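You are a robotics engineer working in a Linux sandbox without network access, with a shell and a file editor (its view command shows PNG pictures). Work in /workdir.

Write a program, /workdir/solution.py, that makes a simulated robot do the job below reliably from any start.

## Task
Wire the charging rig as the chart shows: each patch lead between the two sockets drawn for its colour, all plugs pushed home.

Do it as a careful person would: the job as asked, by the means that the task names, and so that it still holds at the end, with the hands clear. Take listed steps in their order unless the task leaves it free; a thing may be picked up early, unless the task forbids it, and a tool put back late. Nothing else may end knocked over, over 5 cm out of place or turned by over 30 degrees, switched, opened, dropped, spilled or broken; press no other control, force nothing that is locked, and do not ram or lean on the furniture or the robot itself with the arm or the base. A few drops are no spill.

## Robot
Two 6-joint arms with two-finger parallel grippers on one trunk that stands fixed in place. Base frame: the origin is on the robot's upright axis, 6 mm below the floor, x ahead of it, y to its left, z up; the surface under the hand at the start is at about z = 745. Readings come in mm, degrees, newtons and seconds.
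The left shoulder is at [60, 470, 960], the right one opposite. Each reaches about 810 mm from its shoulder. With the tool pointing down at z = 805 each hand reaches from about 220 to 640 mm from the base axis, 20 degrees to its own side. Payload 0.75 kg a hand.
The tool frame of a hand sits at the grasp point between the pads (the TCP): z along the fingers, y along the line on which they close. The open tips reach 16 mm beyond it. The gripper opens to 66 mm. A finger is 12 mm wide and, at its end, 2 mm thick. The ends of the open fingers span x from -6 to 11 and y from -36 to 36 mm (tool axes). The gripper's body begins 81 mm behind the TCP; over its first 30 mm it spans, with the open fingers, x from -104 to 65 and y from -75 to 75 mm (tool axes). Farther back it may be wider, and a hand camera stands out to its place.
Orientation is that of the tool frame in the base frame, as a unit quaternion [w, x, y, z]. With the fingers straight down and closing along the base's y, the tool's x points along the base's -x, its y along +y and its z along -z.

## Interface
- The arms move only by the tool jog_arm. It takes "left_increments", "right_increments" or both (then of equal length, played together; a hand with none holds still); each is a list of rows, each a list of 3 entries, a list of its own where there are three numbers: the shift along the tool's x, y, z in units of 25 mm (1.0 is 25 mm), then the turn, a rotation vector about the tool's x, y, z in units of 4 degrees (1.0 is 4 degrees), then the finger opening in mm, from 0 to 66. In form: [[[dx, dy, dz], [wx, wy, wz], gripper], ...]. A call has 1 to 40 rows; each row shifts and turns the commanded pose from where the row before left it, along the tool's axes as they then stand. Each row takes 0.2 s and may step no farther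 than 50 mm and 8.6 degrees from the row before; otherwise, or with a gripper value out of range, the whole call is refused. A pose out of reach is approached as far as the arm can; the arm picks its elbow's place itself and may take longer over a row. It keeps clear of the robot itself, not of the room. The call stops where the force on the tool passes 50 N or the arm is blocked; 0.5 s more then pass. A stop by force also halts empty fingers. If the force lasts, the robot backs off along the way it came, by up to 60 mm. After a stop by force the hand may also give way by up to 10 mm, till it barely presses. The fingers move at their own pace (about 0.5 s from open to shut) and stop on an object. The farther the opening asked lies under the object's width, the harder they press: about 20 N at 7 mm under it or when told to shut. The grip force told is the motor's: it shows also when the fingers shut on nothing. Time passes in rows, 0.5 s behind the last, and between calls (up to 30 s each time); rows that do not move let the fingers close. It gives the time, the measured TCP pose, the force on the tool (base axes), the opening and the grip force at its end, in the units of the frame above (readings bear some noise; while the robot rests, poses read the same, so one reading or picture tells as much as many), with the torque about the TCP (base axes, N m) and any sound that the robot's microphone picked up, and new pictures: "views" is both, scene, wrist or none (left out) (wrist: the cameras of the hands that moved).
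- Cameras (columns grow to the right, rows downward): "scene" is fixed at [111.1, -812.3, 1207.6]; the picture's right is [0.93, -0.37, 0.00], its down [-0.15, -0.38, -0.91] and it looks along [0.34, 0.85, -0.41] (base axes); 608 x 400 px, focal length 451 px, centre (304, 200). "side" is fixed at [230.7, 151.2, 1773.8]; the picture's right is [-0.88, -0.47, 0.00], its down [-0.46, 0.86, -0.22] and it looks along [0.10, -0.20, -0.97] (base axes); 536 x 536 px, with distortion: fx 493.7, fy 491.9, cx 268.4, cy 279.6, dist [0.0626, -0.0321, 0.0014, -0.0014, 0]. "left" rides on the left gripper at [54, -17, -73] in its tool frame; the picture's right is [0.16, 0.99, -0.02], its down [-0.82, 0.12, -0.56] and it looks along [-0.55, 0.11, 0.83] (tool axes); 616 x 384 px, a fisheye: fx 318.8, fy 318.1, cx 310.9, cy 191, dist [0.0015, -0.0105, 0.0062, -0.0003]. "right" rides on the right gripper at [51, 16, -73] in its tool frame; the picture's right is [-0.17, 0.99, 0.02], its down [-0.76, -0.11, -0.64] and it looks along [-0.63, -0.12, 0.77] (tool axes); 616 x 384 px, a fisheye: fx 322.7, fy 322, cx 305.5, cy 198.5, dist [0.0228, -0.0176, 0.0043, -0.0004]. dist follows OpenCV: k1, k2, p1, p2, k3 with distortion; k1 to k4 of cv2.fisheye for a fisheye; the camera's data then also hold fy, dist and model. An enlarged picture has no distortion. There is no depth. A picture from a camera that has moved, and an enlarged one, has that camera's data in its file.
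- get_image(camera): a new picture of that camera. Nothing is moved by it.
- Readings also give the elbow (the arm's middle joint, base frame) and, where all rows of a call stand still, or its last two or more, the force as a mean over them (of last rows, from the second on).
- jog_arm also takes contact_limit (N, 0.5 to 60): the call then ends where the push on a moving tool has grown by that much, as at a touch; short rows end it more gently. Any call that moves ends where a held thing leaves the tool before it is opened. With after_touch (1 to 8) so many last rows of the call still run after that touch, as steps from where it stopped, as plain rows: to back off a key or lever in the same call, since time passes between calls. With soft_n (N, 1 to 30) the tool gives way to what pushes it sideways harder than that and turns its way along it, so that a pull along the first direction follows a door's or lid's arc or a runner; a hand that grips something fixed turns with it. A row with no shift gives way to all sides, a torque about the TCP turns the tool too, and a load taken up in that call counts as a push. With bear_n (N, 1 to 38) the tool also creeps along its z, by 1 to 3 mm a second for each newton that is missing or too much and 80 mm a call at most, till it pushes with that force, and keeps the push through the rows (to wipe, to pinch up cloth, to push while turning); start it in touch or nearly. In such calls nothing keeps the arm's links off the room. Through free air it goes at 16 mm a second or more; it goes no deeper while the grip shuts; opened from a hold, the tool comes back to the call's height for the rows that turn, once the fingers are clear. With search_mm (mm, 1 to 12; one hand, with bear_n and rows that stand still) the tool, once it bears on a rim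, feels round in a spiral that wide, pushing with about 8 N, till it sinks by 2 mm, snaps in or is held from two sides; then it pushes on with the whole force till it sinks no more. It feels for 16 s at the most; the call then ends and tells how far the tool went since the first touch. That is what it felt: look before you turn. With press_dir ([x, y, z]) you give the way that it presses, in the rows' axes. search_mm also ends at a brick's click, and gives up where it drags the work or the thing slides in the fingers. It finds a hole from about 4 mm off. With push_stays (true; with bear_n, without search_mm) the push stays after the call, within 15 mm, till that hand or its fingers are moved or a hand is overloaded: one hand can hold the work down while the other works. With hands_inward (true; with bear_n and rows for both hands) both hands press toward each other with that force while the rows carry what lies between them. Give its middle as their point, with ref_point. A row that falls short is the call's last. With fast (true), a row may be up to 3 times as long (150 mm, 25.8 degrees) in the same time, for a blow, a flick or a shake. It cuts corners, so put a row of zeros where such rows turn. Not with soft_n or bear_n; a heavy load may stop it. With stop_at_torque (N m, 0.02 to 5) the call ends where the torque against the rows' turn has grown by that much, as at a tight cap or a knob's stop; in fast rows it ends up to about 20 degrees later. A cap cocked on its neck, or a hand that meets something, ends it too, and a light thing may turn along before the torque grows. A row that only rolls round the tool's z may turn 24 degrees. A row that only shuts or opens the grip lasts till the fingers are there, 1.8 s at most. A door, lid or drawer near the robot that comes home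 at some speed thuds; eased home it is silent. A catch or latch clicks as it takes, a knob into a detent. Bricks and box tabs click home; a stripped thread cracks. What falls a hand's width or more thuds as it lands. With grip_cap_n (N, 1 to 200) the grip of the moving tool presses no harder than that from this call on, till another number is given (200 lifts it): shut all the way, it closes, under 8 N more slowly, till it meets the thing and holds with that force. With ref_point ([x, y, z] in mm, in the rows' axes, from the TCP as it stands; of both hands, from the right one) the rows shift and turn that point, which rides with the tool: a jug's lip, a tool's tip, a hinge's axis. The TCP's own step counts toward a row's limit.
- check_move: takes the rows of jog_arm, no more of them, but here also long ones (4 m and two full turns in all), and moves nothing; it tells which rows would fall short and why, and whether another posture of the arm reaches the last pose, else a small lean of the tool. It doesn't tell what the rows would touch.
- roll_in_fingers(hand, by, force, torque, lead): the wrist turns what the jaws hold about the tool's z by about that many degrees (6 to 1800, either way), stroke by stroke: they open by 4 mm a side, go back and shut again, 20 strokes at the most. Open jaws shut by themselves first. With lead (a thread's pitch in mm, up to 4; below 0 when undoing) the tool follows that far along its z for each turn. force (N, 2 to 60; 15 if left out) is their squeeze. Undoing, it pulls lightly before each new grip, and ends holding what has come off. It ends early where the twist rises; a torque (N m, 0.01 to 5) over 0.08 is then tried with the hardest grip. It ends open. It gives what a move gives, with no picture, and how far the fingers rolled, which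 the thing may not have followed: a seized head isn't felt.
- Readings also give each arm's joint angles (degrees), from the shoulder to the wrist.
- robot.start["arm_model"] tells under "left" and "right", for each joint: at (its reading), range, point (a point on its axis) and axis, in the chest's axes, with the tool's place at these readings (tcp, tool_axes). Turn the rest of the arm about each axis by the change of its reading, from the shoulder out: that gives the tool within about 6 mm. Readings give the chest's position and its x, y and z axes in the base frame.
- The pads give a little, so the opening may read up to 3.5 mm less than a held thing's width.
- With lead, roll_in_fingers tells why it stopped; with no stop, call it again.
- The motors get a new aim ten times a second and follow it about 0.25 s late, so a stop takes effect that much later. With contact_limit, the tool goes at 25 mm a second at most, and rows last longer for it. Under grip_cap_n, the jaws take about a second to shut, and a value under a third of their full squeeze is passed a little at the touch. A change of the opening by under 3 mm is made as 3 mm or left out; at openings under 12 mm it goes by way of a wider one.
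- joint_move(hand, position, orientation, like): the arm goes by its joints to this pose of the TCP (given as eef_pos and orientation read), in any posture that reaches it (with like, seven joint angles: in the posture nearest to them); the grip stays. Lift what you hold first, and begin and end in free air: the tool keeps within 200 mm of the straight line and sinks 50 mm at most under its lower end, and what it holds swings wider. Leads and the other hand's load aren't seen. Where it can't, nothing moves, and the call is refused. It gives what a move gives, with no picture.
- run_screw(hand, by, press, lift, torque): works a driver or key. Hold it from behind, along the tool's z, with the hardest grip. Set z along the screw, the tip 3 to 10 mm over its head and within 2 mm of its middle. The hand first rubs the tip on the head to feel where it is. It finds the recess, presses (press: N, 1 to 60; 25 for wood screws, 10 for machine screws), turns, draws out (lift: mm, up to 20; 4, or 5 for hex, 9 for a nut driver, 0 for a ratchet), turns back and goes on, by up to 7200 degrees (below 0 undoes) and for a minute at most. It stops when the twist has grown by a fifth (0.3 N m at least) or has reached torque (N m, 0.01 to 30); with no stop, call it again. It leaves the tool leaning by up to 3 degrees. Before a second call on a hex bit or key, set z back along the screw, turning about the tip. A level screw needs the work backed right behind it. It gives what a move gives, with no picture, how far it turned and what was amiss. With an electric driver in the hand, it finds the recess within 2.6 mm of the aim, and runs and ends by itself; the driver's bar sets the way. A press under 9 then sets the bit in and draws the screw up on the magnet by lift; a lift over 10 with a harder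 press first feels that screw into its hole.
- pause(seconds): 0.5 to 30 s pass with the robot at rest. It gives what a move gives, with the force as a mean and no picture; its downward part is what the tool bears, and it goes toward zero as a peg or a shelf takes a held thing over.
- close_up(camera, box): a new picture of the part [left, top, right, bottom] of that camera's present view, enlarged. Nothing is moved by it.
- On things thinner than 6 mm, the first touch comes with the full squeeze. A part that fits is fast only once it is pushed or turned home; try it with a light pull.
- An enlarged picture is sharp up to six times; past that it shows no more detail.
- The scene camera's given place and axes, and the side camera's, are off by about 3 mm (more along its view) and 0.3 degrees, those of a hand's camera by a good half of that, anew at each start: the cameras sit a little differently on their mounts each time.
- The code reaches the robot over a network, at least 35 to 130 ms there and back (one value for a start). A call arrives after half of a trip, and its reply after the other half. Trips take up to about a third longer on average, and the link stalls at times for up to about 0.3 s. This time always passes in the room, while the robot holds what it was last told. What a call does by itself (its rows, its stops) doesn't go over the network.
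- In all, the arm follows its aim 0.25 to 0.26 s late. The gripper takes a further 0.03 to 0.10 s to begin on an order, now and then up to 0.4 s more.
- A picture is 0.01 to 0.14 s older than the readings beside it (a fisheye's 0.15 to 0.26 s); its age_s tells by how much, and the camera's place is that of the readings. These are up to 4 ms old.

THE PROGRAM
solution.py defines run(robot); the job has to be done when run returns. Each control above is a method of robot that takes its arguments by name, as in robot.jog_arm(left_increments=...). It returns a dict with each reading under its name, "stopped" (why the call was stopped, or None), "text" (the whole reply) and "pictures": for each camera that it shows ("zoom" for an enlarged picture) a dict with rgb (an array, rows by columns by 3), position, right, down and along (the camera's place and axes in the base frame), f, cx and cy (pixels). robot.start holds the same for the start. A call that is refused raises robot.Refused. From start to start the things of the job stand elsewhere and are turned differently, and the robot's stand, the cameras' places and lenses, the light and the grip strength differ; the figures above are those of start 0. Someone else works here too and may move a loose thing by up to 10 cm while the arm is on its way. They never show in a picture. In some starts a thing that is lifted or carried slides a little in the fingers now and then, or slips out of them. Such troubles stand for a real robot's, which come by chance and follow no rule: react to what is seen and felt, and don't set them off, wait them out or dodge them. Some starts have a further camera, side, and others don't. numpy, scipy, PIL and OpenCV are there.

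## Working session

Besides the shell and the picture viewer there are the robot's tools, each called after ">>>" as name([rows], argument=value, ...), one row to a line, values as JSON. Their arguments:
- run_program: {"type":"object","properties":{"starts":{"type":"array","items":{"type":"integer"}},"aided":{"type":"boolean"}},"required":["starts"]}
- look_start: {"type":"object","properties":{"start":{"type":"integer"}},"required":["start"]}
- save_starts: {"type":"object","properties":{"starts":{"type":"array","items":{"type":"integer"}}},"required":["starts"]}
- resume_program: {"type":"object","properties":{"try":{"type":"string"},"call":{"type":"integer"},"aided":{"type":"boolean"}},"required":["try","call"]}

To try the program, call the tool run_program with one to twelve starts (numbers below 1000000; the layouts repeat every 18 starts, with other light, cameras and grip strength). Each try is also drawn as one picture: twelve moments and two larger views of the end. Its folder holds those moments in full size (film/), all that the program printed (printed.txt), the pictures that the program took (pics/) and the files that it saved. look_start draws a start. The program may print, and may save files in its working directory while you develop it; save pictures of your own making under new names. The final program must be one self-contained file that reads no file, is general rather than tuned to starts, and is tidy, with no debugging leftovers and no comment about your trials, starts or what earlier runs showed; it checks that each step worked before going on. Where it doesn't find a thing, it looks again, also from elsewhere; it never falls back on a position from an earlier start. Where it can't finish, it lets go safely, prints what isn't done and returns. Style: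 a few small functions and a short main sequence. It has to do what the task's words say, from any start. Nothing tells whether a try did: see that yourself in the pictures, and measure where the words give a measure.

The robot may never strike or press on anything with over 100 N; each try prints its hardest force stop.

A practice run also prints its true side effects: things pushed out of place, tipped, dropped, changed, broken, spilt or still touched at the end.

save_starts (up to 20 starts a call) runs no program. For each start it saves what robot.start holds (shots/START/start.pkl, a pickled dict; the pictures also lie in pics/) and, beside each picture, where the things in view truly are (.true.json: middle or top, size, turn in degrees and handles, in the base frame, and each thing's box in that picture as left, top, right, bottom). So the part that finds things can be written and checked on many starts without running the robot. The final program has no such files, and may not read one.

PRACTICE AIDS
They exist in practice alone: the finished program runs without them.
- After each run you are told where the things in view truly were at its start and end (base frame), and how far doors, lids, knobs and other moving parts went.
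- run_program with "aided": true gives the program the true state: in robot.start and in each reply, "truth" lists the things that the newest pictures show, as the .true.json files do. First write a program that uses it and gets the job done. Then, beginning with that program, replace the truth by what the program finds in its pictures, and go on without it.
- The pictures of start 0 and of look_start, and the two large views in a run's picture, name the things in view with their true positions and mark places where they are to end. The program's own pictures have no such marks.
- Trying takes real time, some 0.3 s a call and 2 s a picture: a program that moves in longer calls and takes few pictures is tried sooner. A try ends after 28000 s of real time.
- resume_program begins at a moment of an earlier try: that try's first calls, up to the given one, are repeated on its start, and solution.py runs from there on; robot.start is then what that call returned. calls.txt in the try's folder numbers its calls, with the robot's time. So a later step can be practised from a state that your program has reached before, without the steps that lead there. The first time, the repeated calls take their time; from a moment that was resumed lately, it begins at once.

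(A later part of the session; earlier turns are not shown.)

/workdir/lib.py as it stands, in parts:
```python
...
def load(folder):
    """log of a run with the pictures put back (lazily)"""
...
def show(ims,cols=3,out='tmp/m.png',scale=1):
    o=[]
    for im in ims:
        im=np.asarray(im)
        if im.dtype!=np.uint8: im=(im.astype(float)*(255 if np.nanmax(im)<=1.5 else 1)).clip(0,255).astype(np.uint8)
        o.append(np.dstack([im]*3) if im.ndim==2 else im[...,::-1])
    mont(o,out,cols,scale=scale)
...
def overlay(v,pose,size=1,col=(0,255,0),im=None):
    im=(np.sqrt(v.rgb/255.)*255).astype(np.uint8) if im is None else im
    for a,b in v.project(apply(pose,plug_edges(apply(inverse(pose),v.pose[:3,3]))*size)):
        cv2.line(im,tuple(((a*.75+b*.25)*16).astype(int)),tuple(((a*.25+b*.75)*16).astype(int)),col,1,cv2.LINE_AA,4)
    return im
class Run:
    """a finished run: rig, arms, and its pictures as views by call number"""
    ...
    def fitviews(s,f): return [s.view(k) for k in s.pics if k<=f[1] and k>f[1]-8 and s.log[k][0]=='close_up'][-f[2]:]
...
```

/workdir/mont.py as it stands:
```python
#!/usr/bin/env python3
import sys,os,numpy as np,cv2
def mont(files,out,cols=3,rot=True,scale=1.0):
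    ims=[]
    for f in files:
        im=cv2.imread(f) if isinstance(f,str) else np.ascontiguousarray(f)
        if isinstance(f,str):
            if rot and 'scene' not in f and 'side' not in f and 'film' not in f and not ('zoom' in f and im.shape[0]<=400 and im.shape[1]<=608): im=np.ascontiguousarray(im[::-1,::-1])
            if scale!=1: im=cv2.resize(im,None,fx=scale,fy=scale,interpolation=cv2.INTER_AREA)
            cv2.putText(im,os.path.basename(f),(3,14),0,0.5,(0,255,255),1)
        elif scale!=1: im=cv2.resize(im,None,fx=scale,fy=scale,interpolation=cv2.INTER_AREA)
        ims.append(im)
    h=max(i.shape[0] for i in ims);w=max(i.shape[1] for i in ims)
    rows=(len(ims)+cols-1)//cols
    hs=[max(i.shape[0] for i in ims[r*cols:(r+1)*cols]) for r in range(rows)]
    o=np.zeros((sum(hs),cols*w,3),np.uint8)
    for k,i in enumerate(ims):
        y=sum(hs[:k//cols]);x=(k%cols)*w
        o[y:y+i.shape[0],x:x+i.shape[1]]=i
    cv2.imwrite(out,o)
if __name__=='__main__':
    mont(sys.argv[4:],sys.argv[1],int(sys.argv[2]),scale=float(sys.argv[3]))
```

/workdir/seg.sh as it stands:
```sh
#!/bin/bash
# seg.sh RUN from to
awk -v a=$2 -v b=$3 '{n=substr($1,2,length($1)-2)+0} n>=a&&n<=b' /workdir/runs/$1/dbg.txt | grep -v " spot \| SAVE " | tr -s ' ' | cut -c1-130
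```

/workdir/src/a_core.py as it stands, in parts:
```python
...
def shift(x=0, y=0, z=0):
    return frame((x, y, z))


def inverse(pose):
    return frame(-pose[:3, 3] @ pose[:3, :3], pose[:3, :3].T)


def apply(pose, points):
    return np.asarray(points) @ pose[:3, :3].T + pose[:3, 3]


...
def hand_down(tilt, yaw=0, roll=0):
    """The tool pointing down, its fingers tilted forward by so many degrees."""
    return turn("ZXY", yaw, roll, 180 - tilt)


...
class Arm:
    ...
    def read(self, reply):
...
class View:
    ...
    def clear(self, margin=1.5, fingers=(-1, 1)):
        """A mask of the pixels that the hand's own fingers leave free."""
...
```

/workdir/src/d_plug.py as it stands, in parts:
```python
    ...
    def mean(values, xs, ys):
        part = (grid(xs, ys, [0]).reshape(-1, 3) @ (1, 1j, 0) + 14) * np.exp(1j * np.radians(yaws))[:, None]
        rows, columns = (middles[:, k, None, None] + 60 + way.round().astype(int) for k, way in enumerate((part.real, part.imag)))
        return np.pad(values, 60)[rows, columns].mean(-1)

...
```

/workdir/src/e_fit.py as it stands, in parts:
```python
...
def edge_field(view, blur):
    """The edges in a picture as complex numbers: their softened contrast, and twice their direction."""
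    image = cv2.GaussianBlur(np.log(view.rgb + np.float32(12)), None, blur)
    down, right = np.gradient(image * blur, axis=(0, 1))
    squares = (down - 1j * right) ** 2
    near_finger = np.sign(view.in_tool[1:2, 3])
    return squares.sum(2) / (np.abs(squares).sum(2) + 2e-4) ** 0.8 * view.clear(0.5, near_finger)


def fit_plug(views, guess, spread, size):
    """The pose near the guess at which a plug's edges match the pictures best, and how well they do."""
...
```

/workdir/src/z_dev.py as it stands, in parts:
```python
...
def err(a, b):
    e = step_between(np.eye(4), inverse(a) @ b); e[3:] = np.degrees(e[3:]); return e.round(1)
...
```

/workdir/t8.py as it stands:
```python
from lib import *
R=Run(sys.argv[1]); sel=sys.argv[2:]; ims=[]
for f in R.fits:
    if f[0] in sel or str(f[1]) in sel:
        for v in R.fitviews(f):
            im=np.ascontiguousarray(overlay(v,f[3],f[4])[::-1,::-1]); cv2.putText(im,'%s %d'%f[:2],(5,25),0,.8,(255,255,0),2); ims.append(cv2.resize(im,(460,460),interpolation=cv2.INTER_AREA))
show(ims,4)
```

View /workdir/tmp/m.png

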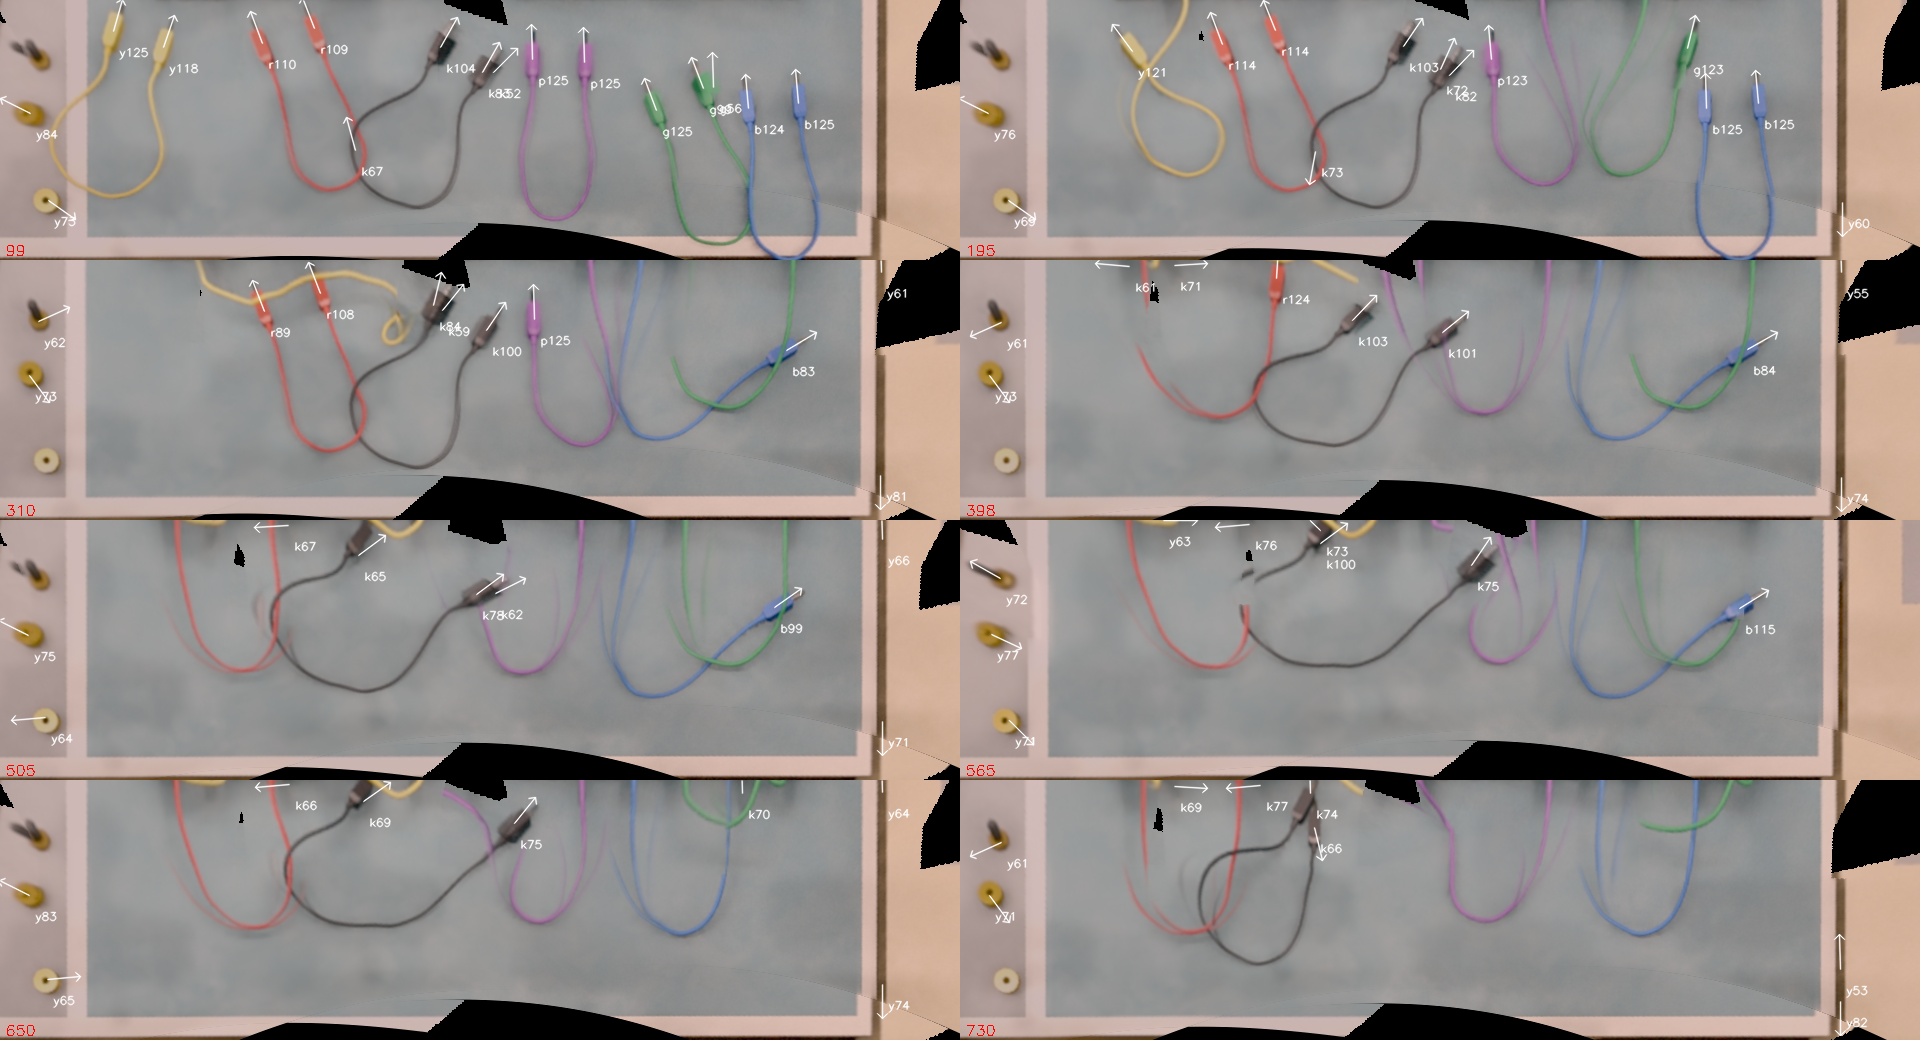

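View /workdir/runs/023_start0/film.png

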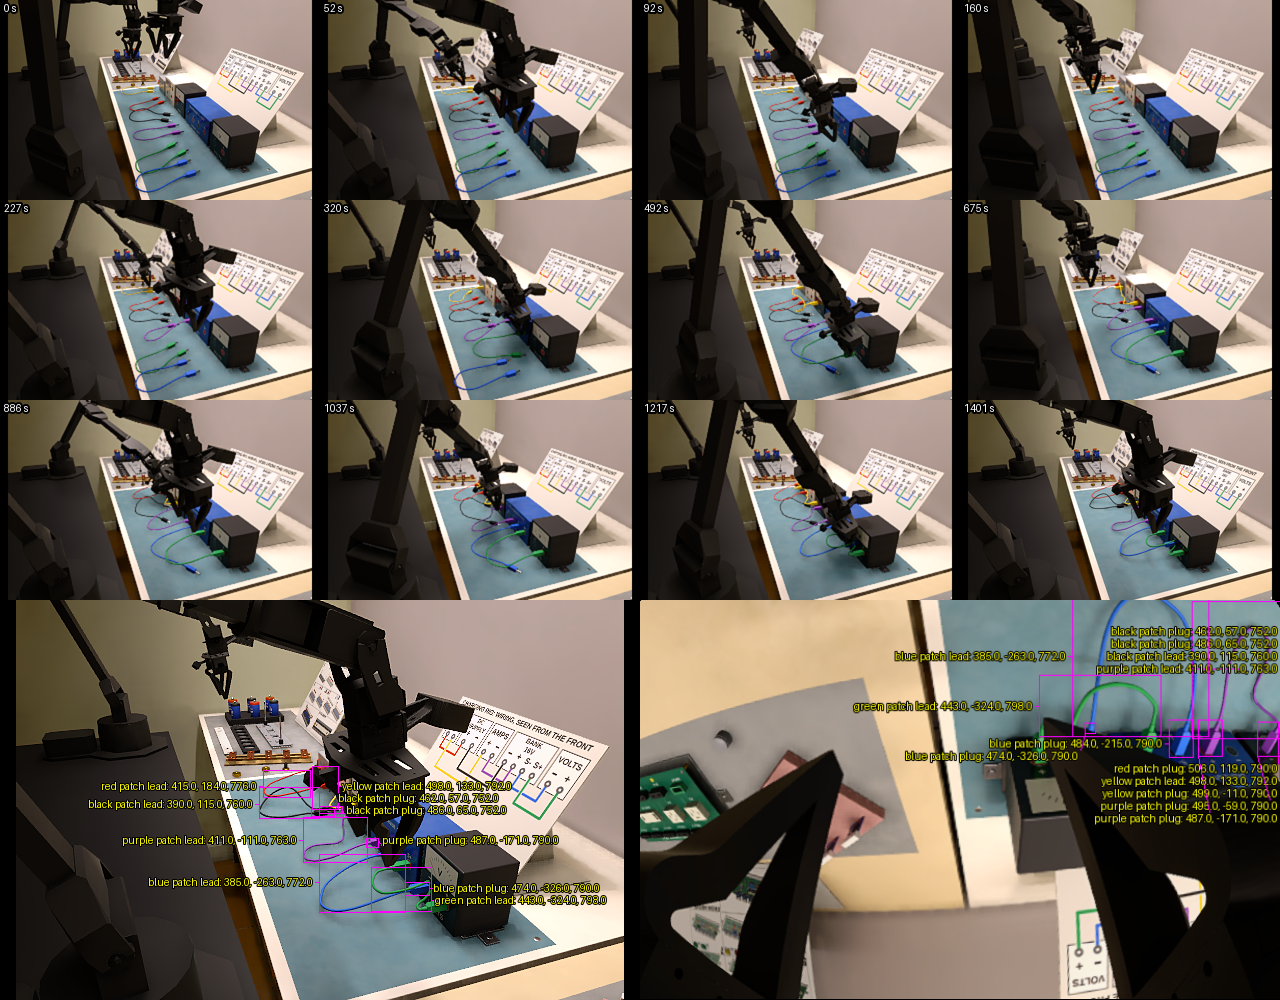

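```bash
cd /workdir && for s in 0 1 4 7; do echo == $s; grep -E " (JOB|gap|hand|probe) " runs/023_start$s/dbg.txt | tr -s ' ' | sed 's/\[ /[/g; s/ \]/]/g' | awk '{ if ($2=="JOB") printf "\n%s %s>%s %s t%d", $1,$3,$4,substr($5,1,1),$NF; else if ($2=="gap") printf " g%s/%s",$3,$4; else if ($2=="hand") printf " H%s,%s,%s,p%s]%s",$3,$4,$5,$7,$9; else printf " P%s,%s,%s]",$3,$4,$5 }'; echo; done | cut -c1-230
```

```text
== 0

[103] purple>7 r t26 g11.30/1.01 H[0.2,0.2,-0.2,p1.3]0.32 P[-11.4,0.3,-0.6]
[135] yellow>1 l t18 g11.30/1.01 H[2.6,1.7,-1.2,p-0.6]0.43 P[-11.8,1.2,-0.9]
[167] green>9 r t18 g11.30/1.01 H[1.7,0.,-1.3,p0.1]0.33 P[-11.3,0.2,-0.8]
[199] yellow>4 l t26 g11.30/1.01 H[0.7,2.,-0.6,p0.4]0.39 P[-10.9,0.1,-0.7]
[230] red>0 l t26
[250] blue>8 r t18 g11.30/1.01 H[2.9,0.3,-0.7,p-0.2]0.35 P[-10.7,0.2,-0.3]
[282] green>11 r t18 g11.30/1.01 H[3.,-0.2,-1.1,p0.9]0.30 P[-10.9,-0.1,-1.]
[314] purple>5 r t26 g11.30/1.01 H[1.1,-0.1,-2.2,p2.6]0.36 P[-11.2,-0.3,-0.3]
[348] red>2 l t26 g12.50/1.01
[369] red>0 l t26 g11.30/1.01 H[0.8,1.8,-0.4,p-1.6]0.38 P[-11.2,0.9,-1.3]
[402] red>2 l t26 g11.30/1.01 H[1.,1.2,-0.4,p-0.7]0.39 P[-11.3,0.2,-1.1]
[487] blue>10 r t26 g13.20/1.01 Pno,hand,can] Pno,hand,can] Pno,hand,can] Pno,hand,can]
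[537] black>6 r t18 g11.80/1.01 H[3.9,1.2,-0.2,p-1.5]0.31 P[-25.9,15.8,-0.2]
[569] blue>10 r t26 g11.30/1.01 H[2.6,-0.,-0.5,p-1.5]0.31 P[-12.6,-0.8,-0.9]
[654] black>3 r t32 Pno,hand,can] Pno,hand,can] Pno,hand,can] Pno,hand,can]
[711] black>3 r t32 g11.50/1.01 H[-2.1,0.3,4.9,p-27.5]0.14 Pno,hand,can]
== 1

[109] blue>10 r t26 g10.10/0.94 H[1.8,-0.1,-0.6,p-1.6]0.32 P[-10.7,0.,-0.5] Pthe,right,hand]
[142] purple>7 l t26 g10.10/0.94 H[4.,1.5,-0.8,p-1.]0.47 P[-9.6,0.1,-1.2]
[174] purple>5 l t26 g10.10/0.94 H[3.,1.6,-1.9,p-0.5]0.38 P[-10.4,0.1,-1.8] Pthe,right,hand]
[205] blue>8 r t40 g10.40/0.94 H[0.5,-1.4,1.4,p2.4]0.31 P[-15.4,0.9,-0.9] H[0.6,-0.,-0.4,p0.1]0.35 P[-12.,0.2,-0.4]
[245] black>6 l t18 g10.70/0.94 H[2.4,1.4,-0.6,p-1.]0.40 P[-13.9,-1.1,-0.2] H[0.7,-0.,-0.7,p-0.5]0.40 P[-10.5,0.6,-1.4] Pthe,right,hand]
[284] black>3 l t26 g10.10/0.94 H[2.7,1.6,-0.9,p-0.6]0.42 P[-10.3,0.7,-1.5]
[315] green>11 r t26 g10.40/0.94 H[1.9,0.2,-0.1,p-2.4]0.27 P[-11.1,-0.1,0.6] Pthe,right,hand]
[348] green>9 r t26 g10.40/0.94 H[3.5,0.2,-0.8,p-2.]0.29 P[-13.1,2.,0.6] H[0.3,-0.4,-0.1,p-0.3]0.30 P[-10.3,-0.6,-1.]
[385] red>0 l t18 g10.10/0.94 H[3.5,1.5,-1.5,p0.4]0.47 P[-10.5,1.,-0.9] Pthe,right,hand]
[417] yellow>4 l t27 g12.00/0.94
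[437] yellow>4 l t25 g10.40/0.94 H[2.,1.4,1.,p-2.4]0.45 Pthe,right,hand]
[461] yellow>4 l t26 g10.40/0.94 H[1.3,1.6,-0.,p4.7]0.54 P[-13.2,-0.6,-0.9] H[0.1,-0.,0.2,p-0.3]0.52 P[-11.,0.,-0.6]
[501] red>2 l t22 g10.40/0.94 H[3.4,1.4,2.8,p-3.]0.42 P[-9.8,0.2,-1.] Pthe,right,hand]
[552] yellow>1 l t27 Pthe,hand,cannot] Pno,hand,can] Pthe,right,hand]
[573] yellow>1 l t5
[588] yellow>1 l t-5 Pthe,right,hand]
== 4

[101] purple>7 r t26 g11.30/1.02 H[1.7,0.1,0.8,p-2.2]0.26 P[-10.2,0.4,-0.9]
[132] green>9 r t22 g11.30/1.02 H[0.8,0.1,-2.9,p3.]0.30 P[-11.4,-0.6,-2.8]
[182] red>2 l t26 g11.20/1.02 H[1.7,1.1,-1.5,p2.4]0.29 P[-9.6,0.3,-1.8]
[213] purple>5 r t40 g11.20/1.02 H[-0.2,0.1,-1.1,p2.3]0.27 P[-10.9,-0.3,-1.]
[243] red>0 l t26 g11.20/1.02 H[1.3,1.5,-1.5,p2.]0.29 P[-10.7,1.,-2.]
[276] green>11 r t26 g11.20/1.02 H[1.3,0.7,-0.,p-2.1]0.30 P[-8.9,0.5,-0.2]
[306] blue>8 r t26 g11.20/1.02 H[1.9,1.4,1.5,p-3.4]0.28 P[-10.2,1.2,1.1]
[337] blue>10 r t40 Pthe,hand,cannot]
[352] black>3 l t26 g11.20/1.02 H[1.,-0.1,-1.9,p4.3]0.28 P[-10.,-0.6,0.6]
[383] black>6 r t-5
[398] black>6 r t35 g0.00/1.02
[418] black>6 l t32 g11.20/1.02 H[1.5,0.7,0.4,p-2.1]0.20 P[-9.2,0.4,0.9]
[449] blue>10 r t40 g11.20/1.02 H[0.8,0.1,-1.5,p3.]0.23 P[-10.7,-0.5,-2.6]
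[532] yellow>4 l t18 g11.20/1.02 H[1.2,-0.1,0.9,p-1.4]0.27 P[-16.6,-0.3,-8.5] H[0.5,0.4,-1.3,p1.8]0.26 P[-16.,0.9,-7.] H[0.1,-0.2,0.3,p-1.8]0.27 P[-9.,-0.8,1.1]
[578] yellow>1 l t26 g11.00/1.02 H[1.1,1.3,-0.7,p2.]0.27 P[-15.4,-2.7,-4.3] H[0.8,0.8,-1.5,p1.5]0.30 P[-14.4,-2.2,-2.2] H[0.8,-0.6,-1.2,p1.6]0.24 P[-13.3,-1.2,-0.4]
[628] yellow>1 l t22
[652] yellow>1 l t25 g11.20/1.02 H[2.,0.8,0.5,p-2.]0.29
[675] yellow>1 l t26
[699] yellow>1 l t26
[714] yellow>1 l t26 g11.20/1.02 H[2.3,1.8,-1.6,p1.4]0.30 P[-14.6,-2.1,-4.4] H[0.6,0.,-1.4,p1.8]0.28 P[-13.8,-1.4,-2.6]
[757] yellow>1 l t25 g11.30/1.02 H[1.8,0.3,1.5,p-1.3]0.23
[780] yellow>1 l t26
[795] yellow>1 l t26
[810] yellow>1 l t26 g11.20/1.02 H[1.6,1.9,-3.1,p2.7]0.30 P[-15.,-1.4,-4.8] H[1.2,0.4,0.,p0.2]0.28 P[-13.9,-1.3,-2.5]
== 7

[107] purple>7 l t26 g10.10/0.93 H[0.5,0.9,-0.8,p0.3]0.36 P[-10.4,-0.2,-0.6] Pthe,right,hand]
[153] green>9 r t26 g10.40/0.93 H[2.,-0.6,-2.7,p2.9]0.25 P[-13.1,3.5,-0.9] H[-0.4,0.2,-0.2,p0.1]0.22 P[-13.7,2.2,-1.8] H[-0.1,0.4,1.,p-1.5]0.20 P[-10.4,-0.8,-1.5]
[199] red>2 l t22 g10.10/0.93 H[2.2,1.2,-0.5,p-0.7]0.33 P[-10.8,0.4,-0.9] Pthe,right,hand]
[231] red>0 l t18 g10.10/0.93 H[1.1,0.9,-0.9,p0.5]0.31 P[-10.4,0.1,-1.2]
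[263] black>3 l t18 g10.10/0.93 H[3.,1.1,-1.,p-1.9]0.29 P[-11.2,0.3,-0.6] Pthe,right,hand]
[295] blue>8 r t26 g10.10/0.93 H[1.4,0.6,-0.9,p-1.4]0.27 P[-13.5,1.7,-1.8] H[-0.,-0.1,0.8,p-1.6]0.26 P[-10.6,0.3,-0.4]
[332] blue>10 r t26 g10.10/0.93 H[1.8,-0.1,-1.9,p1.7]0.27 P[-9.8,-0.2,-1.3] Pthe,right,hand]
[363] green>11 r t26 g10.10/0.93 H[0.8,-0.1,-0.4,p-0.8]0.27 P[-11.,-0.6,-0.8]
[394] black>6 l t22 g10.10/0.93 H[2.8,0.7,-0.9,p0.4]0.27 P[-12.4,-0.4,-1.9] Pthe,right,hand]
[426] yellow>4 l t22 g10.10/0.93 H[2.1,1.1,-0.5,p-2.5]0.35 P[-13.1,0.9,-1.9] H[0.2,-0.2,0.2,p-0.5]0.31 P[-10.,0.2,-0.7]
[466] yellow>1 l t22 g10.40/0.93 H[1.4,1.,-1.,p-1.1]0.34 P[-9.8,-0.2,-0.8] Pthe,right,hand]
[499] purple>5 l t26 g10.10/0.93 H[0.4,0.9,-0.8,p0.6]0.36 P[-12.8,-0.8,-0.4]
```

```bash
cd /workdir && ls shots | head -40; ls shots/4 shots/4/pics; python - <<'E'
import json,glob
for s in (0,1,4,7):
    seen={}
    for f in glob.glob(f'shots/{s}/**/*.true.json',recursive=True):
        d=json.load(open(f))
        for t in (d if isinstance(d,list) else d.get('things',d)):
            seen[(t['name'],str(t.get('middle',t.get('top'))))]=t
    print(s,[(t['name'],t.get('size')) for t in seen.values() if 'lead' not in t['name']][:40] if s==4 else [(t['name'][:6],t.get('size')) for t in seen.values() if 'plug' in t['name']])
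E
```

```text
0
1
10
108
11
12
126
13
14
144
15
16
17
18
19
2
20
21
22
23
3
36
37
38
4
5
54
55
6
7
72
8
9
90
shots/4:
pics
start.pkl

shots/4/pics:
000_left.json
000_left.png
000_left.true.json
000_right.json
000_right.png
000_right.true.json
000_scene.json
000_scene.png
000_scene.true.json
000_side.json
000_side.png
000_side.true.json
0 [('red pa', [12.0, 12.0, 55.0]), ('yellow', [12.0, 12.0, 55.0]), ('purple', [12.0, 12.0, 55.0]), ('black ', [12.0, 12.0, 55.0]), ('blue p', [12.0, 12.0, 55.0])]
1 [('red pa', [11.0, 11.0, 52.0]), ('yellow', [11.0, 11.0, 52.0]), ('purple', [11.0, 11.0, 52.0]), ('black ', [11.0, 11.0, 52.0]), ('blue p', [11.0, 11.0, 52.0])]
4 [('red patch plug', [12.0, 12.0, 56.0]), ('yellow patch plug', [12.0, 12.0, 56.0]), ('purple patch plug', [12.0, 12.0, 56.0]), ('black patch plug', [12.0, 12.0, 56.0]), ('blue patch plug', [12.0, 12.0, 56.0])]
7 [('red pa', [11.0, 11.0, 51.0]), ('yellow', [11.0, 11.0, 51.0]), ('purple', [11.0, 11.0, 51.0]), ('black ', [11.0, 11.0, 51.0]), ('blue p', [11.0, 11.0, 51.0])]
```

```bash
cd /workdir && python - <<'E'
from lib import *
ims=[]
for n,idx in (('023_start4',(1,6,8,13)),('023_start7',(1,3,7,12))):
    R=Run(n); F=[f for f in R.fits if f[0]=='hand']
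    for i in idx:
        f=F[i]; v=R.fitviews(f)[0]
        im=np.ascontiguousarray(overlay(v,f[3],f[4])[::-1,::-1]); cv2.putText(im,'%s %d'%(n[-1],f[1]),(5,25),0,.8,(255,255,0),2); print(im.shape,v.focal); ims.append(cv2.resize(im,(480,480),interpolation=cv2.INTER_AREA))
show(ims,4)
E
```

```text
(616, 616, 3) [1012.3 1012.3]
(616, 616, 3) [1005.7 1005.7]
(616, 616, 3) [1029.7 1029.7]
(616, 616, 3) [1032.8 1032.8]
(616, 616, 3) [1014.5 1014.5]
(616, 616, 3) [1031.2 1031.2]
(616, 616, 3) [998.4 998.4]
(616, 616, 3) [1085.6 1085.6]
```

View /workdir/tmp/m.png

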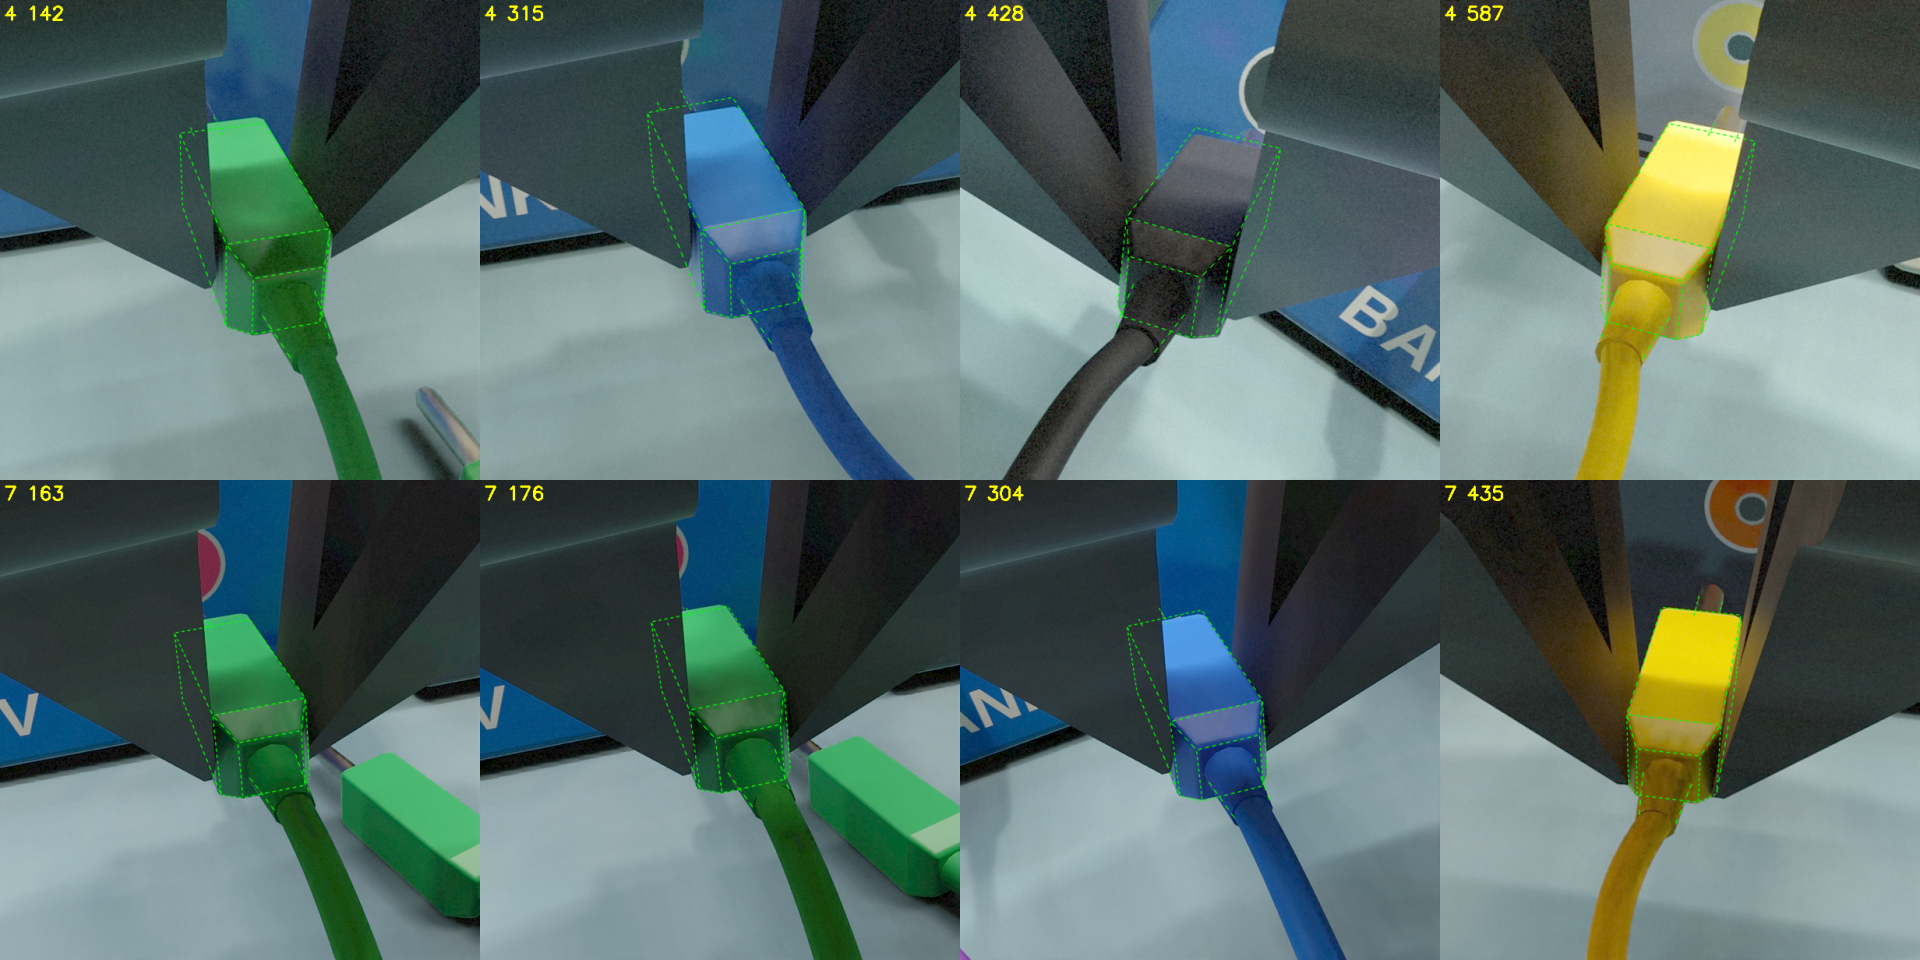

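```bash
cd /workdir && cat > t9.py <<'E'
"""in-hand fits against the pose read once the plug is home and the arm relaxed"""
from lib import *
def cases(names):
    out=[]
    for n in names:
        R=Run(n); F=[f for f in R.fits if f[0]=='hand']
        snaps=[k for k,(nm,kw,r) in enumerate(R.log) if 'snap' in (r.get('heard') or '')]
        for k in snaps:
            f=[f for f in F if f[1]<k][-1]
            if k-f[1]>16: continue
            v=R.fitviews(f)[0]; a=v.arm
            a.read(R.log[k+1][2]); tool=a.pose
            j=np.argmin([np.linalg.norm(s[:3,3]-tool[:3,3]) for s in R.rig.sockets])
            out.append((n,f[1],v,f[3],R.rig,tool,R.rig.sockets[j],j))
    return out
def miss(v,plug,tool,sock): return apply(inverse(sock)@tool@inverse(v.tool)@plug,(10,0,0))
if __name__=='__main__':
    C=cases(['023_start%d'%s for s in (0,1,4,7)])
    ims=[]
    for n,k,v,plug,rig,tool,sock,j in C[::5]:
        im=(np.sqrt(v.rgb/255.)*255).astype(np.uint8)
        for mg,col in((.5,(255,0,0)),(-1.5,(255,255,0))):
            m=v.clear(mg,np.sign(v.in_tool[1:2,3])); im[cv2.morphologyEx(m,cv2.MORPH_GRADIENT,np.ones((3,3)))>0]=col
        ims.append(cv2.resize(im[::-1,::-1],(400,400),interpolation=cv2.INTER_AREA))
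    show(ims[:8],4)
    for n,k,v,plug,rig,tool,sock,j in C: print(n[-1],k,v.arm.name[0],j,miss(v,plug,tool,sock).round(1),v.in_tool[:3,3].round(0))
E
python t9.py
```

```text
0 113 r 7 [ 9.7 -0.3 -0.1] [ 52.  16. -74.]
0 144 l 1 [10.2  1.4 -0.7] [ 56. -15. -73.]
0 176 r 9 [11.   0.2 -0.5] [ 51.  16. -74.]
0 209 l 4 [10.4  1.3 -0.5] [ 55. -16. -74.]
0 259 r 8 [10.6  0.2 -0.4] [ 51.  16. -74.]
0 291 r 11 [10.7 -0.6 -0.9] [ 51.  16. -74.]
0 325 r 5 [ 9.9 -0.4 -0.1] [ 51.  16. -74.]
0 378 l 0 [ 9.3  1.2 -1.2] [ 55. -16. -74.]
1 118 r 10 [11.3 -0.3 -0.7] [ 49.   8. -73.]
1 151 l 7 [12.   0.6 -1.9] [ 51.  -6. -74.]
1 183 l 5 [12.5  0.8 -1.9] [ 51.  -6. -74.]
1 222 r 8 [ 9.1 -1.1 -0.1] [ 49.   8. -73.]
1 262 l 6 [10.1  1.1 -1.6] [ 52.  -6. -74.]
1 293 l 3 [10.5  1.1 -1.3] [ 52.  -6. -74.]
1 325 r 11 [11.2 -0.6 -0.6] [ 49.   9. -72.]
1 363 r 9 [12.  -0.7 -1.5] [ 49.   8. -73.]
1 394 l 0 [ 9.3  0.7 -0.5] [ 51.  -5. -75.]
1 479 l 4 [ 9.6  0.6 -0.2] [ 51.  -5. -74.]
1 512 l 2 [10.9  1.  -2.3] [ 51.  -6. -75.]
4 110 r 7 [10.5 -0.7 -0.5] [ 48.  20. -71.]
4 142 r 9 [ 9.9 -0.7 -2.4] [ 49.  20. -71.]
4 192 l 2 [11.2  0.7 -1.7] [ 45. -16. -72.]
4 222 r 5 [ 8.7 -0.9  0.6] [ 49.  20. -71.]
4 253 l 0 [10.7  1.3 -0.6] [ 45. -16. -72.]
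4 285 r 11 [10.5  0.4 -0.5] [ 49.  20. -70.]
4 315 r 8 [11.4  0.6 -0.4] [ 48.  20. -71.]
4 362 l 3 [10.1  0.1  0.6] [ 45. -16. -72.]
4 428 l 6 [10.4  1.   0.3] [ 45. -16. -72.]
4 557 l 4 [10.  -0.   0.4] [ 45. -16. -72.]
7 116 l 7 [8.5 0.5 0.1] [ 54. -10. -75.]
7 176 r 9 [11.3 -1.2 -0.6] [ 51.  20. -72.]
7 208 l 2 [11.7  0.7 -0.1] [ 54. -10. -75.]
7 240 l 0 [10.6  0.1 -0.5] [ 54. -10. -75.]
7 273 l 3 [11.2  0.6 -0.2] [ 54. -10. -75.]
7 310 r 8 [10.6 -0.6 -0. ] [ 51.  20. -72.]
7 341 r 10 [10.4 -0.5 -0.4] [ 51.  20. -72.]
7 373 r 11 [10.7 -1.  -0.3] [ 51.  19. -72.]
7 403 l 6 [10.8  0.6 -0.4] [ 54. -10. -75.]
7 443 l 4 [11.3  0.9 -0.5] [ 54. -10. -75.]
7 476 l 1 [10.3 -0.2 -0.2] [ 54. -10. -75.]
7 510 l 5 [10.4  0.6  0.5] [ 54. -10. -75.]
```

View /workdir/tmp/m.png

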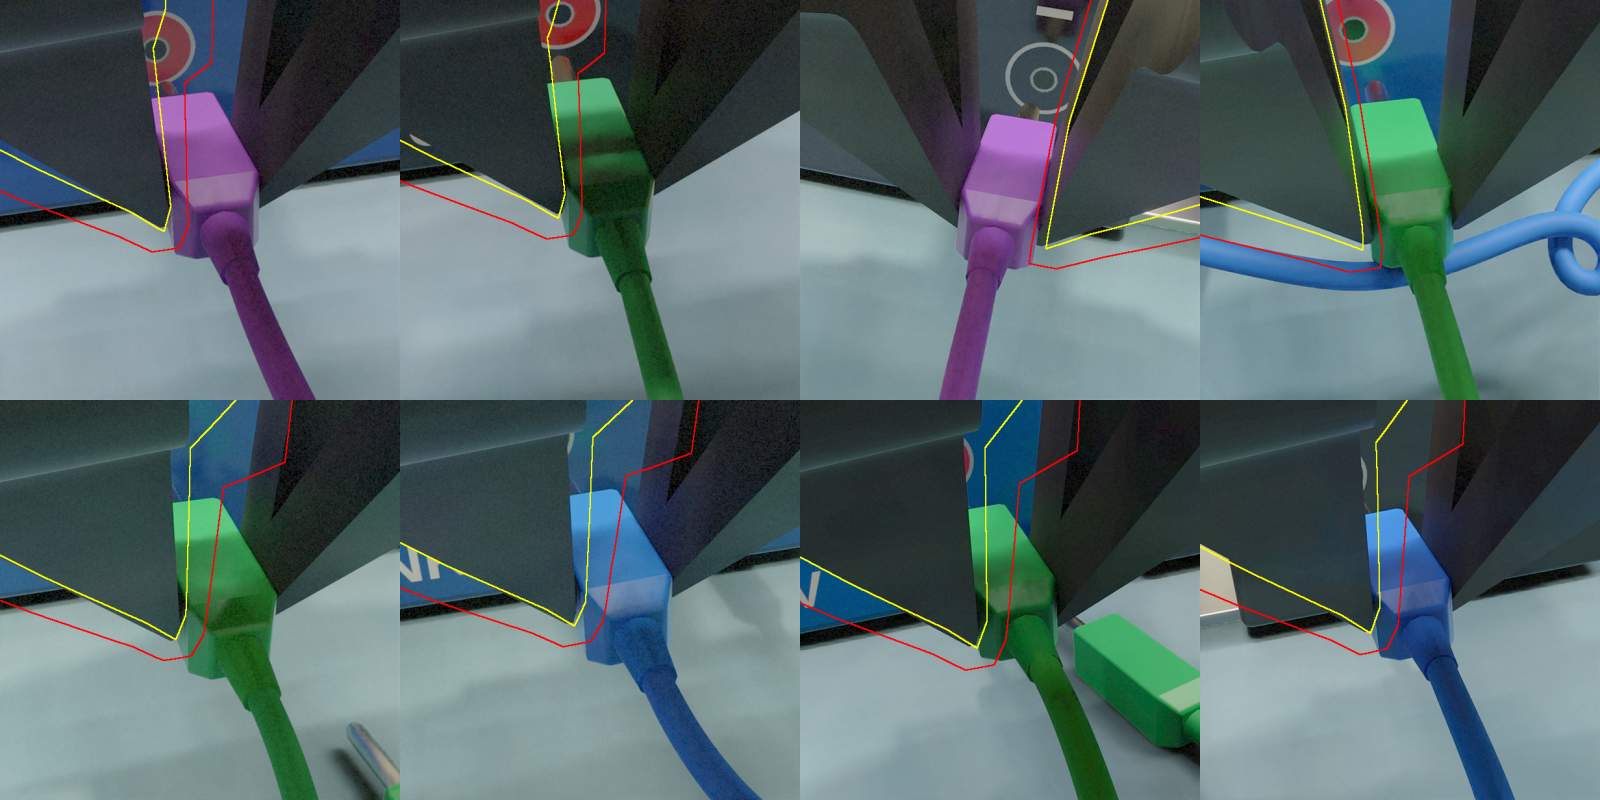

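```bash
cd /workdir && sed -i 's/view.clear(0.5, near_finger)/view.clear(MARGIN, near_finger)/' src/e_fit.py && cat > t10.py <<'E'
import lib
from t9 import *
C=cases(['023_start%d'%s for s in (0,1,4,7)])
def ev(label,spread,body=None):
    E=[];M=[];D=[]
    for n,k,v,plug,rig,tool,sock,j in C:
        h=inverse(plug)@v.tool; g=v.tool@inverse(shift(h[0,3],0,h[2,3])@hand_down(np.degrees(np.arctan2(h[0,2],-h[2,2]))))
        p,m=fit_plug([v],g,spread,rig.size); e=miss(v,p,tool,sock)-(10,0,0); e[1]*=v.arm.side; E.append(e); M.append(m); d=err(g,p); d[[1,3,5]]*=v.arm.side; D.append(d)
    E=np.array(E); L=np.array([c[2].arm.side>0 for c in C]); D=np.array(D)
    print(label,'L',E[L].mean(0),E[L].std(0),'R',E[~L].mean(0),E[~L].std(0),'m',np.min(M).round(2),np.mean(M).round(2),D[L].mean(0),D[~L].mean(0),D.std(0)); return E
lib.MARGIN=.5; ev('old',(3,1.2,2.5,1.5,8,1.5))
lib.MARGIN=-1.5; E=ev('new',(3,1.2,2.5,1.5,8,1.5)); print(E.T)
ev('tight yaw',(3,1.2,2.5,.5,8,.3))
lib.MARGIN=-2.2; ev('-2.2',(3,1.2,2.5,1.5,8,1.5))
E
python t10.py
```

```text
old L [ 0.66  0.68 -0.91] [0.9  0.47 0.97] R [ 0.69  0.45 -0.71] [0.85 0.65 1.07] m 0.2 0.33 [ 0.13  1.2  -0.24 -0.03  0.24  0.17] [ 0.17 -0.04 -0.16 -0.07  0.12 -0.32] [0.43 0.83 0.69 0.94 1.03 1.09]
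new L [ 0.42  1.   -0.86] [0.83 0.99 1.06] R [ 0.51  0.45 -0.42] [0.69 0.38 0.93] m 0.3 0.42 [-0.11  1.39 -0.11  0.31  0.56  0.73] [-0.01 -0.1   0.08 -0.24 -0.08 -0.29] [0.79 1.01 0.89 1.18 1.25 1.41]
[[ 0.27  1.    1.21  0.6   0.53  0.52 -0.39  0.48  0.75  0.88  0.55  0.39 -0.64  0.03  1.09  1.58 -1.1  -0.75 -0.78  0.88 -0.67  0.99 -0.81  1.19  0.97  1.53  1.68 -0.4   0.66 -0.52  0.69  1.48  1.57 -0.2   0.99 -0.21
  -0.1  -0.17  1.46  0.5   1.07]
 [ 0.41  1.85 -0.13  3.21 -0.15  0.64  0.16  3.41  0.35  0.39  0.22  1.21  0.63  0.38  0.65  0.9   0.55  0.26  1.23  0.3   0.22  3.37  0.44  0.81  0.35  0.46  0.92  0.47  0.34  0.82  0.22  0.86  0.26  0.47  0.66  0.19
   1.25  0.15  1.3   0.15  1.05]
 [-0.28 -1.39 -0.3  -1.03 -0.28 -0.84  0.13 -4.7  -0.69 -1.3  -0.96 -0.33 -1.11 -1.08 -0.53 -1.33 -0.29 -0.01 -1.3  -0.   -0.67 -0.74  2.2   0.45 -1.57 -2.37 -1.7  -0.98 -1.82 -0.38  0.48 -0.01 -1.06  0.85 -1.17  0.28
  -0.31  0.31 -0.85 -0.58 -0.03]]
tight yaw L [ 0.6   0.65 -0.69] [1.01 0.48 0.73] R [ 0.58  0.48 -0.43] [0.75 0.42 0.86] m 0.3 0.42 [ 0.08  1.13 -0.05 -0.15  0.01  0.11] [ 0.07 -0.07  0.07  0.16 -0.07 -0.21] [0.97 0.69 0.8  0.42 1.14 0.29]
-2.2 L [ 0.44  1.23 -0.82] [0.84 1.07 1.09] R [ 0.76  0.54 -0.45] [0.75 0.4  0.96] m 0.31 0.43 [-0.1   1.55 -0.09  0.35  0.38  1.05] [ 0.24 -0.02 -0.   -0.44 -0.4  -0.21] [0.85 1.05 0.9  1.22 1.32 1.63]
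```

```bash
cd /workdir && cat > t11.py <<'E'
import lib
from t9 import *
C=cases(['023_start%d'%s for s in (0,1,4,7)])
lib.MARGIN=-1.5; ims=[]; rng=np.random.default_rng(1)
for i,(n,k,v,plug,rig,tool,sock,j) in enumerate(C):
    h=inverse(plug)@v.tool; g=v.tool@inverse(shift(h[0,3],0,h[2,3])@hand_down(np.degrees(np.arctan2(h[0,2],-h[2,2]))))
    res=[fit_plug([v],g@shift(rng.normal()*1.5-1.5,0,rng.normal()),(3,1.2,2.5,.5,8,.3),rig.size) for _ in range(3)]
    E=np.array([miss(v,p,tool,sock)-(10,0,0) for p,m in res])
    if np.abs(E[:,2]+.5).max()>1.4:
        print(i,n[-1],k,v.arm.name,' '.join('%s %.2f'%(e.round(1),m) for e,(p,m) in zip(E,res)))
        w=np.abs(E[:,2]+.5).argmax(); im=np.ascontiguousarray(overlay(v,res[w][0],rig.size)[::-1,::-1][80:500,100:520]); cv2.putText(im,str(i),(5,25),0,.8,(255,255,0),2); ims.append(im)
show(ims[:8],4)
E
python t11.py
```

```text
14 1 325 right [ 1.2 -0.8  0.1] 0.39 [ 1.1 -1.2 -5. ] 0.39 [ 0.5 -0.8  0.3] 0.39
18 1 512 left [ 1.2  0.9 -2.3] 0.43 [ 1.4  1.  -2.4] 0.43 [ 1.1  1.  -2.3] 0.43
22 4 222 right [-0.9 -0.9  1.7] 0.33 [-0.8 -0.9  1.7] 0.32 [-1.3 -0.9  1.9] 0.33
23 4 253 left [2.3 0.3 0.4] 0.37 [0.7 0.2 1.2] 0.39 [0.8 0.2 0.8] 0.39
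25 4 315 right [ 1.1 -0.9 -2.6] 0.33 [ 0.7 -0.8 -2.2] 0.34 [ 1.  -0.9 -2.5] 0.34
```

View /workdir/tmp/m.png

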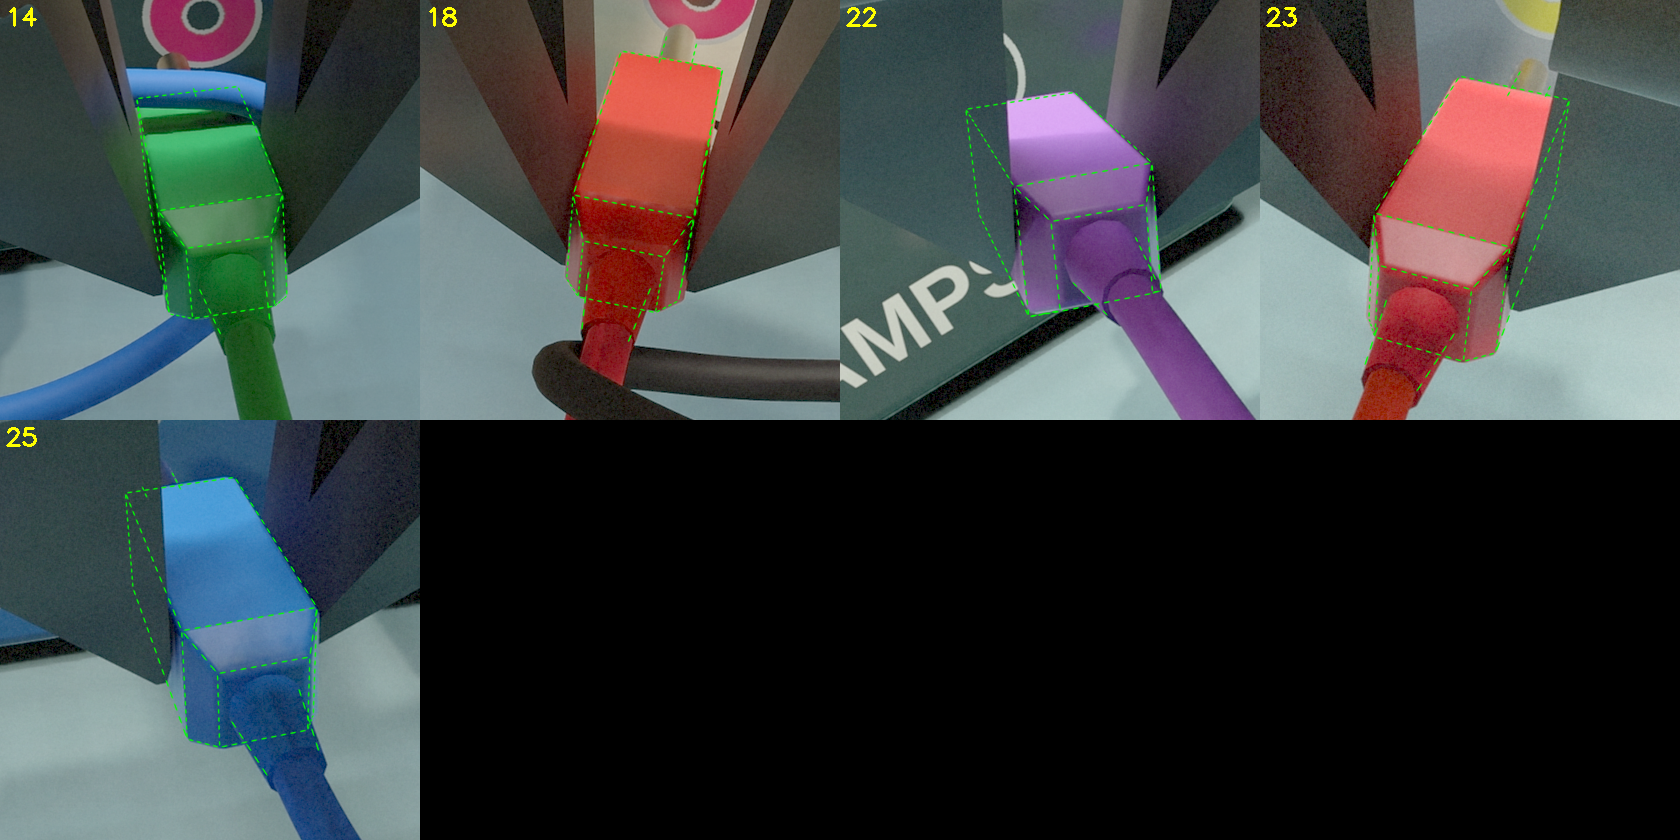

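```bash
cd /workdir && ./seg.sh 023_start0 527 559; python t8.py 023_start0 539 547 548 549 550 656 713 720 719 571 579 578 404 411 412; python - <<'E'
import pickle
print([(f[0],f[1]) for f in pickle.load(open('/workdir/runs/023_start0/fits.pkl','rb')) if f[1]>390])
E
```

```text
[527] TROUBLE no hand can take the plug where it lies
[537] fit1 [-72.2 -13.7 -1.7 0.6 -0.5 -59.6] 0.39 [-2.6 -0.5 -1.7 0.8 -0.1 0.4]
[537] JOB black 6 right True [-72.2 -13.7 -1.7 0. 0. -59.6] 18.00
[539] fit2 [-72. -14.3 -0.3 0.5 -0.2 -59.8] 0.37
[544] down [-1.3 3.2 2.4 0.5 0.4 0.2] [6.1 9.8 3.7] 10 3
[545] gap 11.80 1.01
[548] hand [ 3.9 1.2 -0.2 0.4 -1.5 2.8] 0.31 12.70
[553] aimed [-31.9 14.3 0.8 0.6 0.3 1.9] [-2.3 22.1 0.7] 10
[554] probe [-25.9 15.8 -0.2 -0.1 0.1 2.6] [-7.2 18.6 -0.4]
[555] TROUBLE the plug has slipped out of the fingers
[('home', 392), ('lying', 404), ('hand', 411), ('home', 428), ('home', 445), ('home', 462), ('lying', 489), ('lying', 539), ('hand', 548), ('lying', 571), ('hand', 578), ('home', 595), ('home', 612), ('home', 629), ('lying', 656), ('lying', 713), ('hand', 720)]
```

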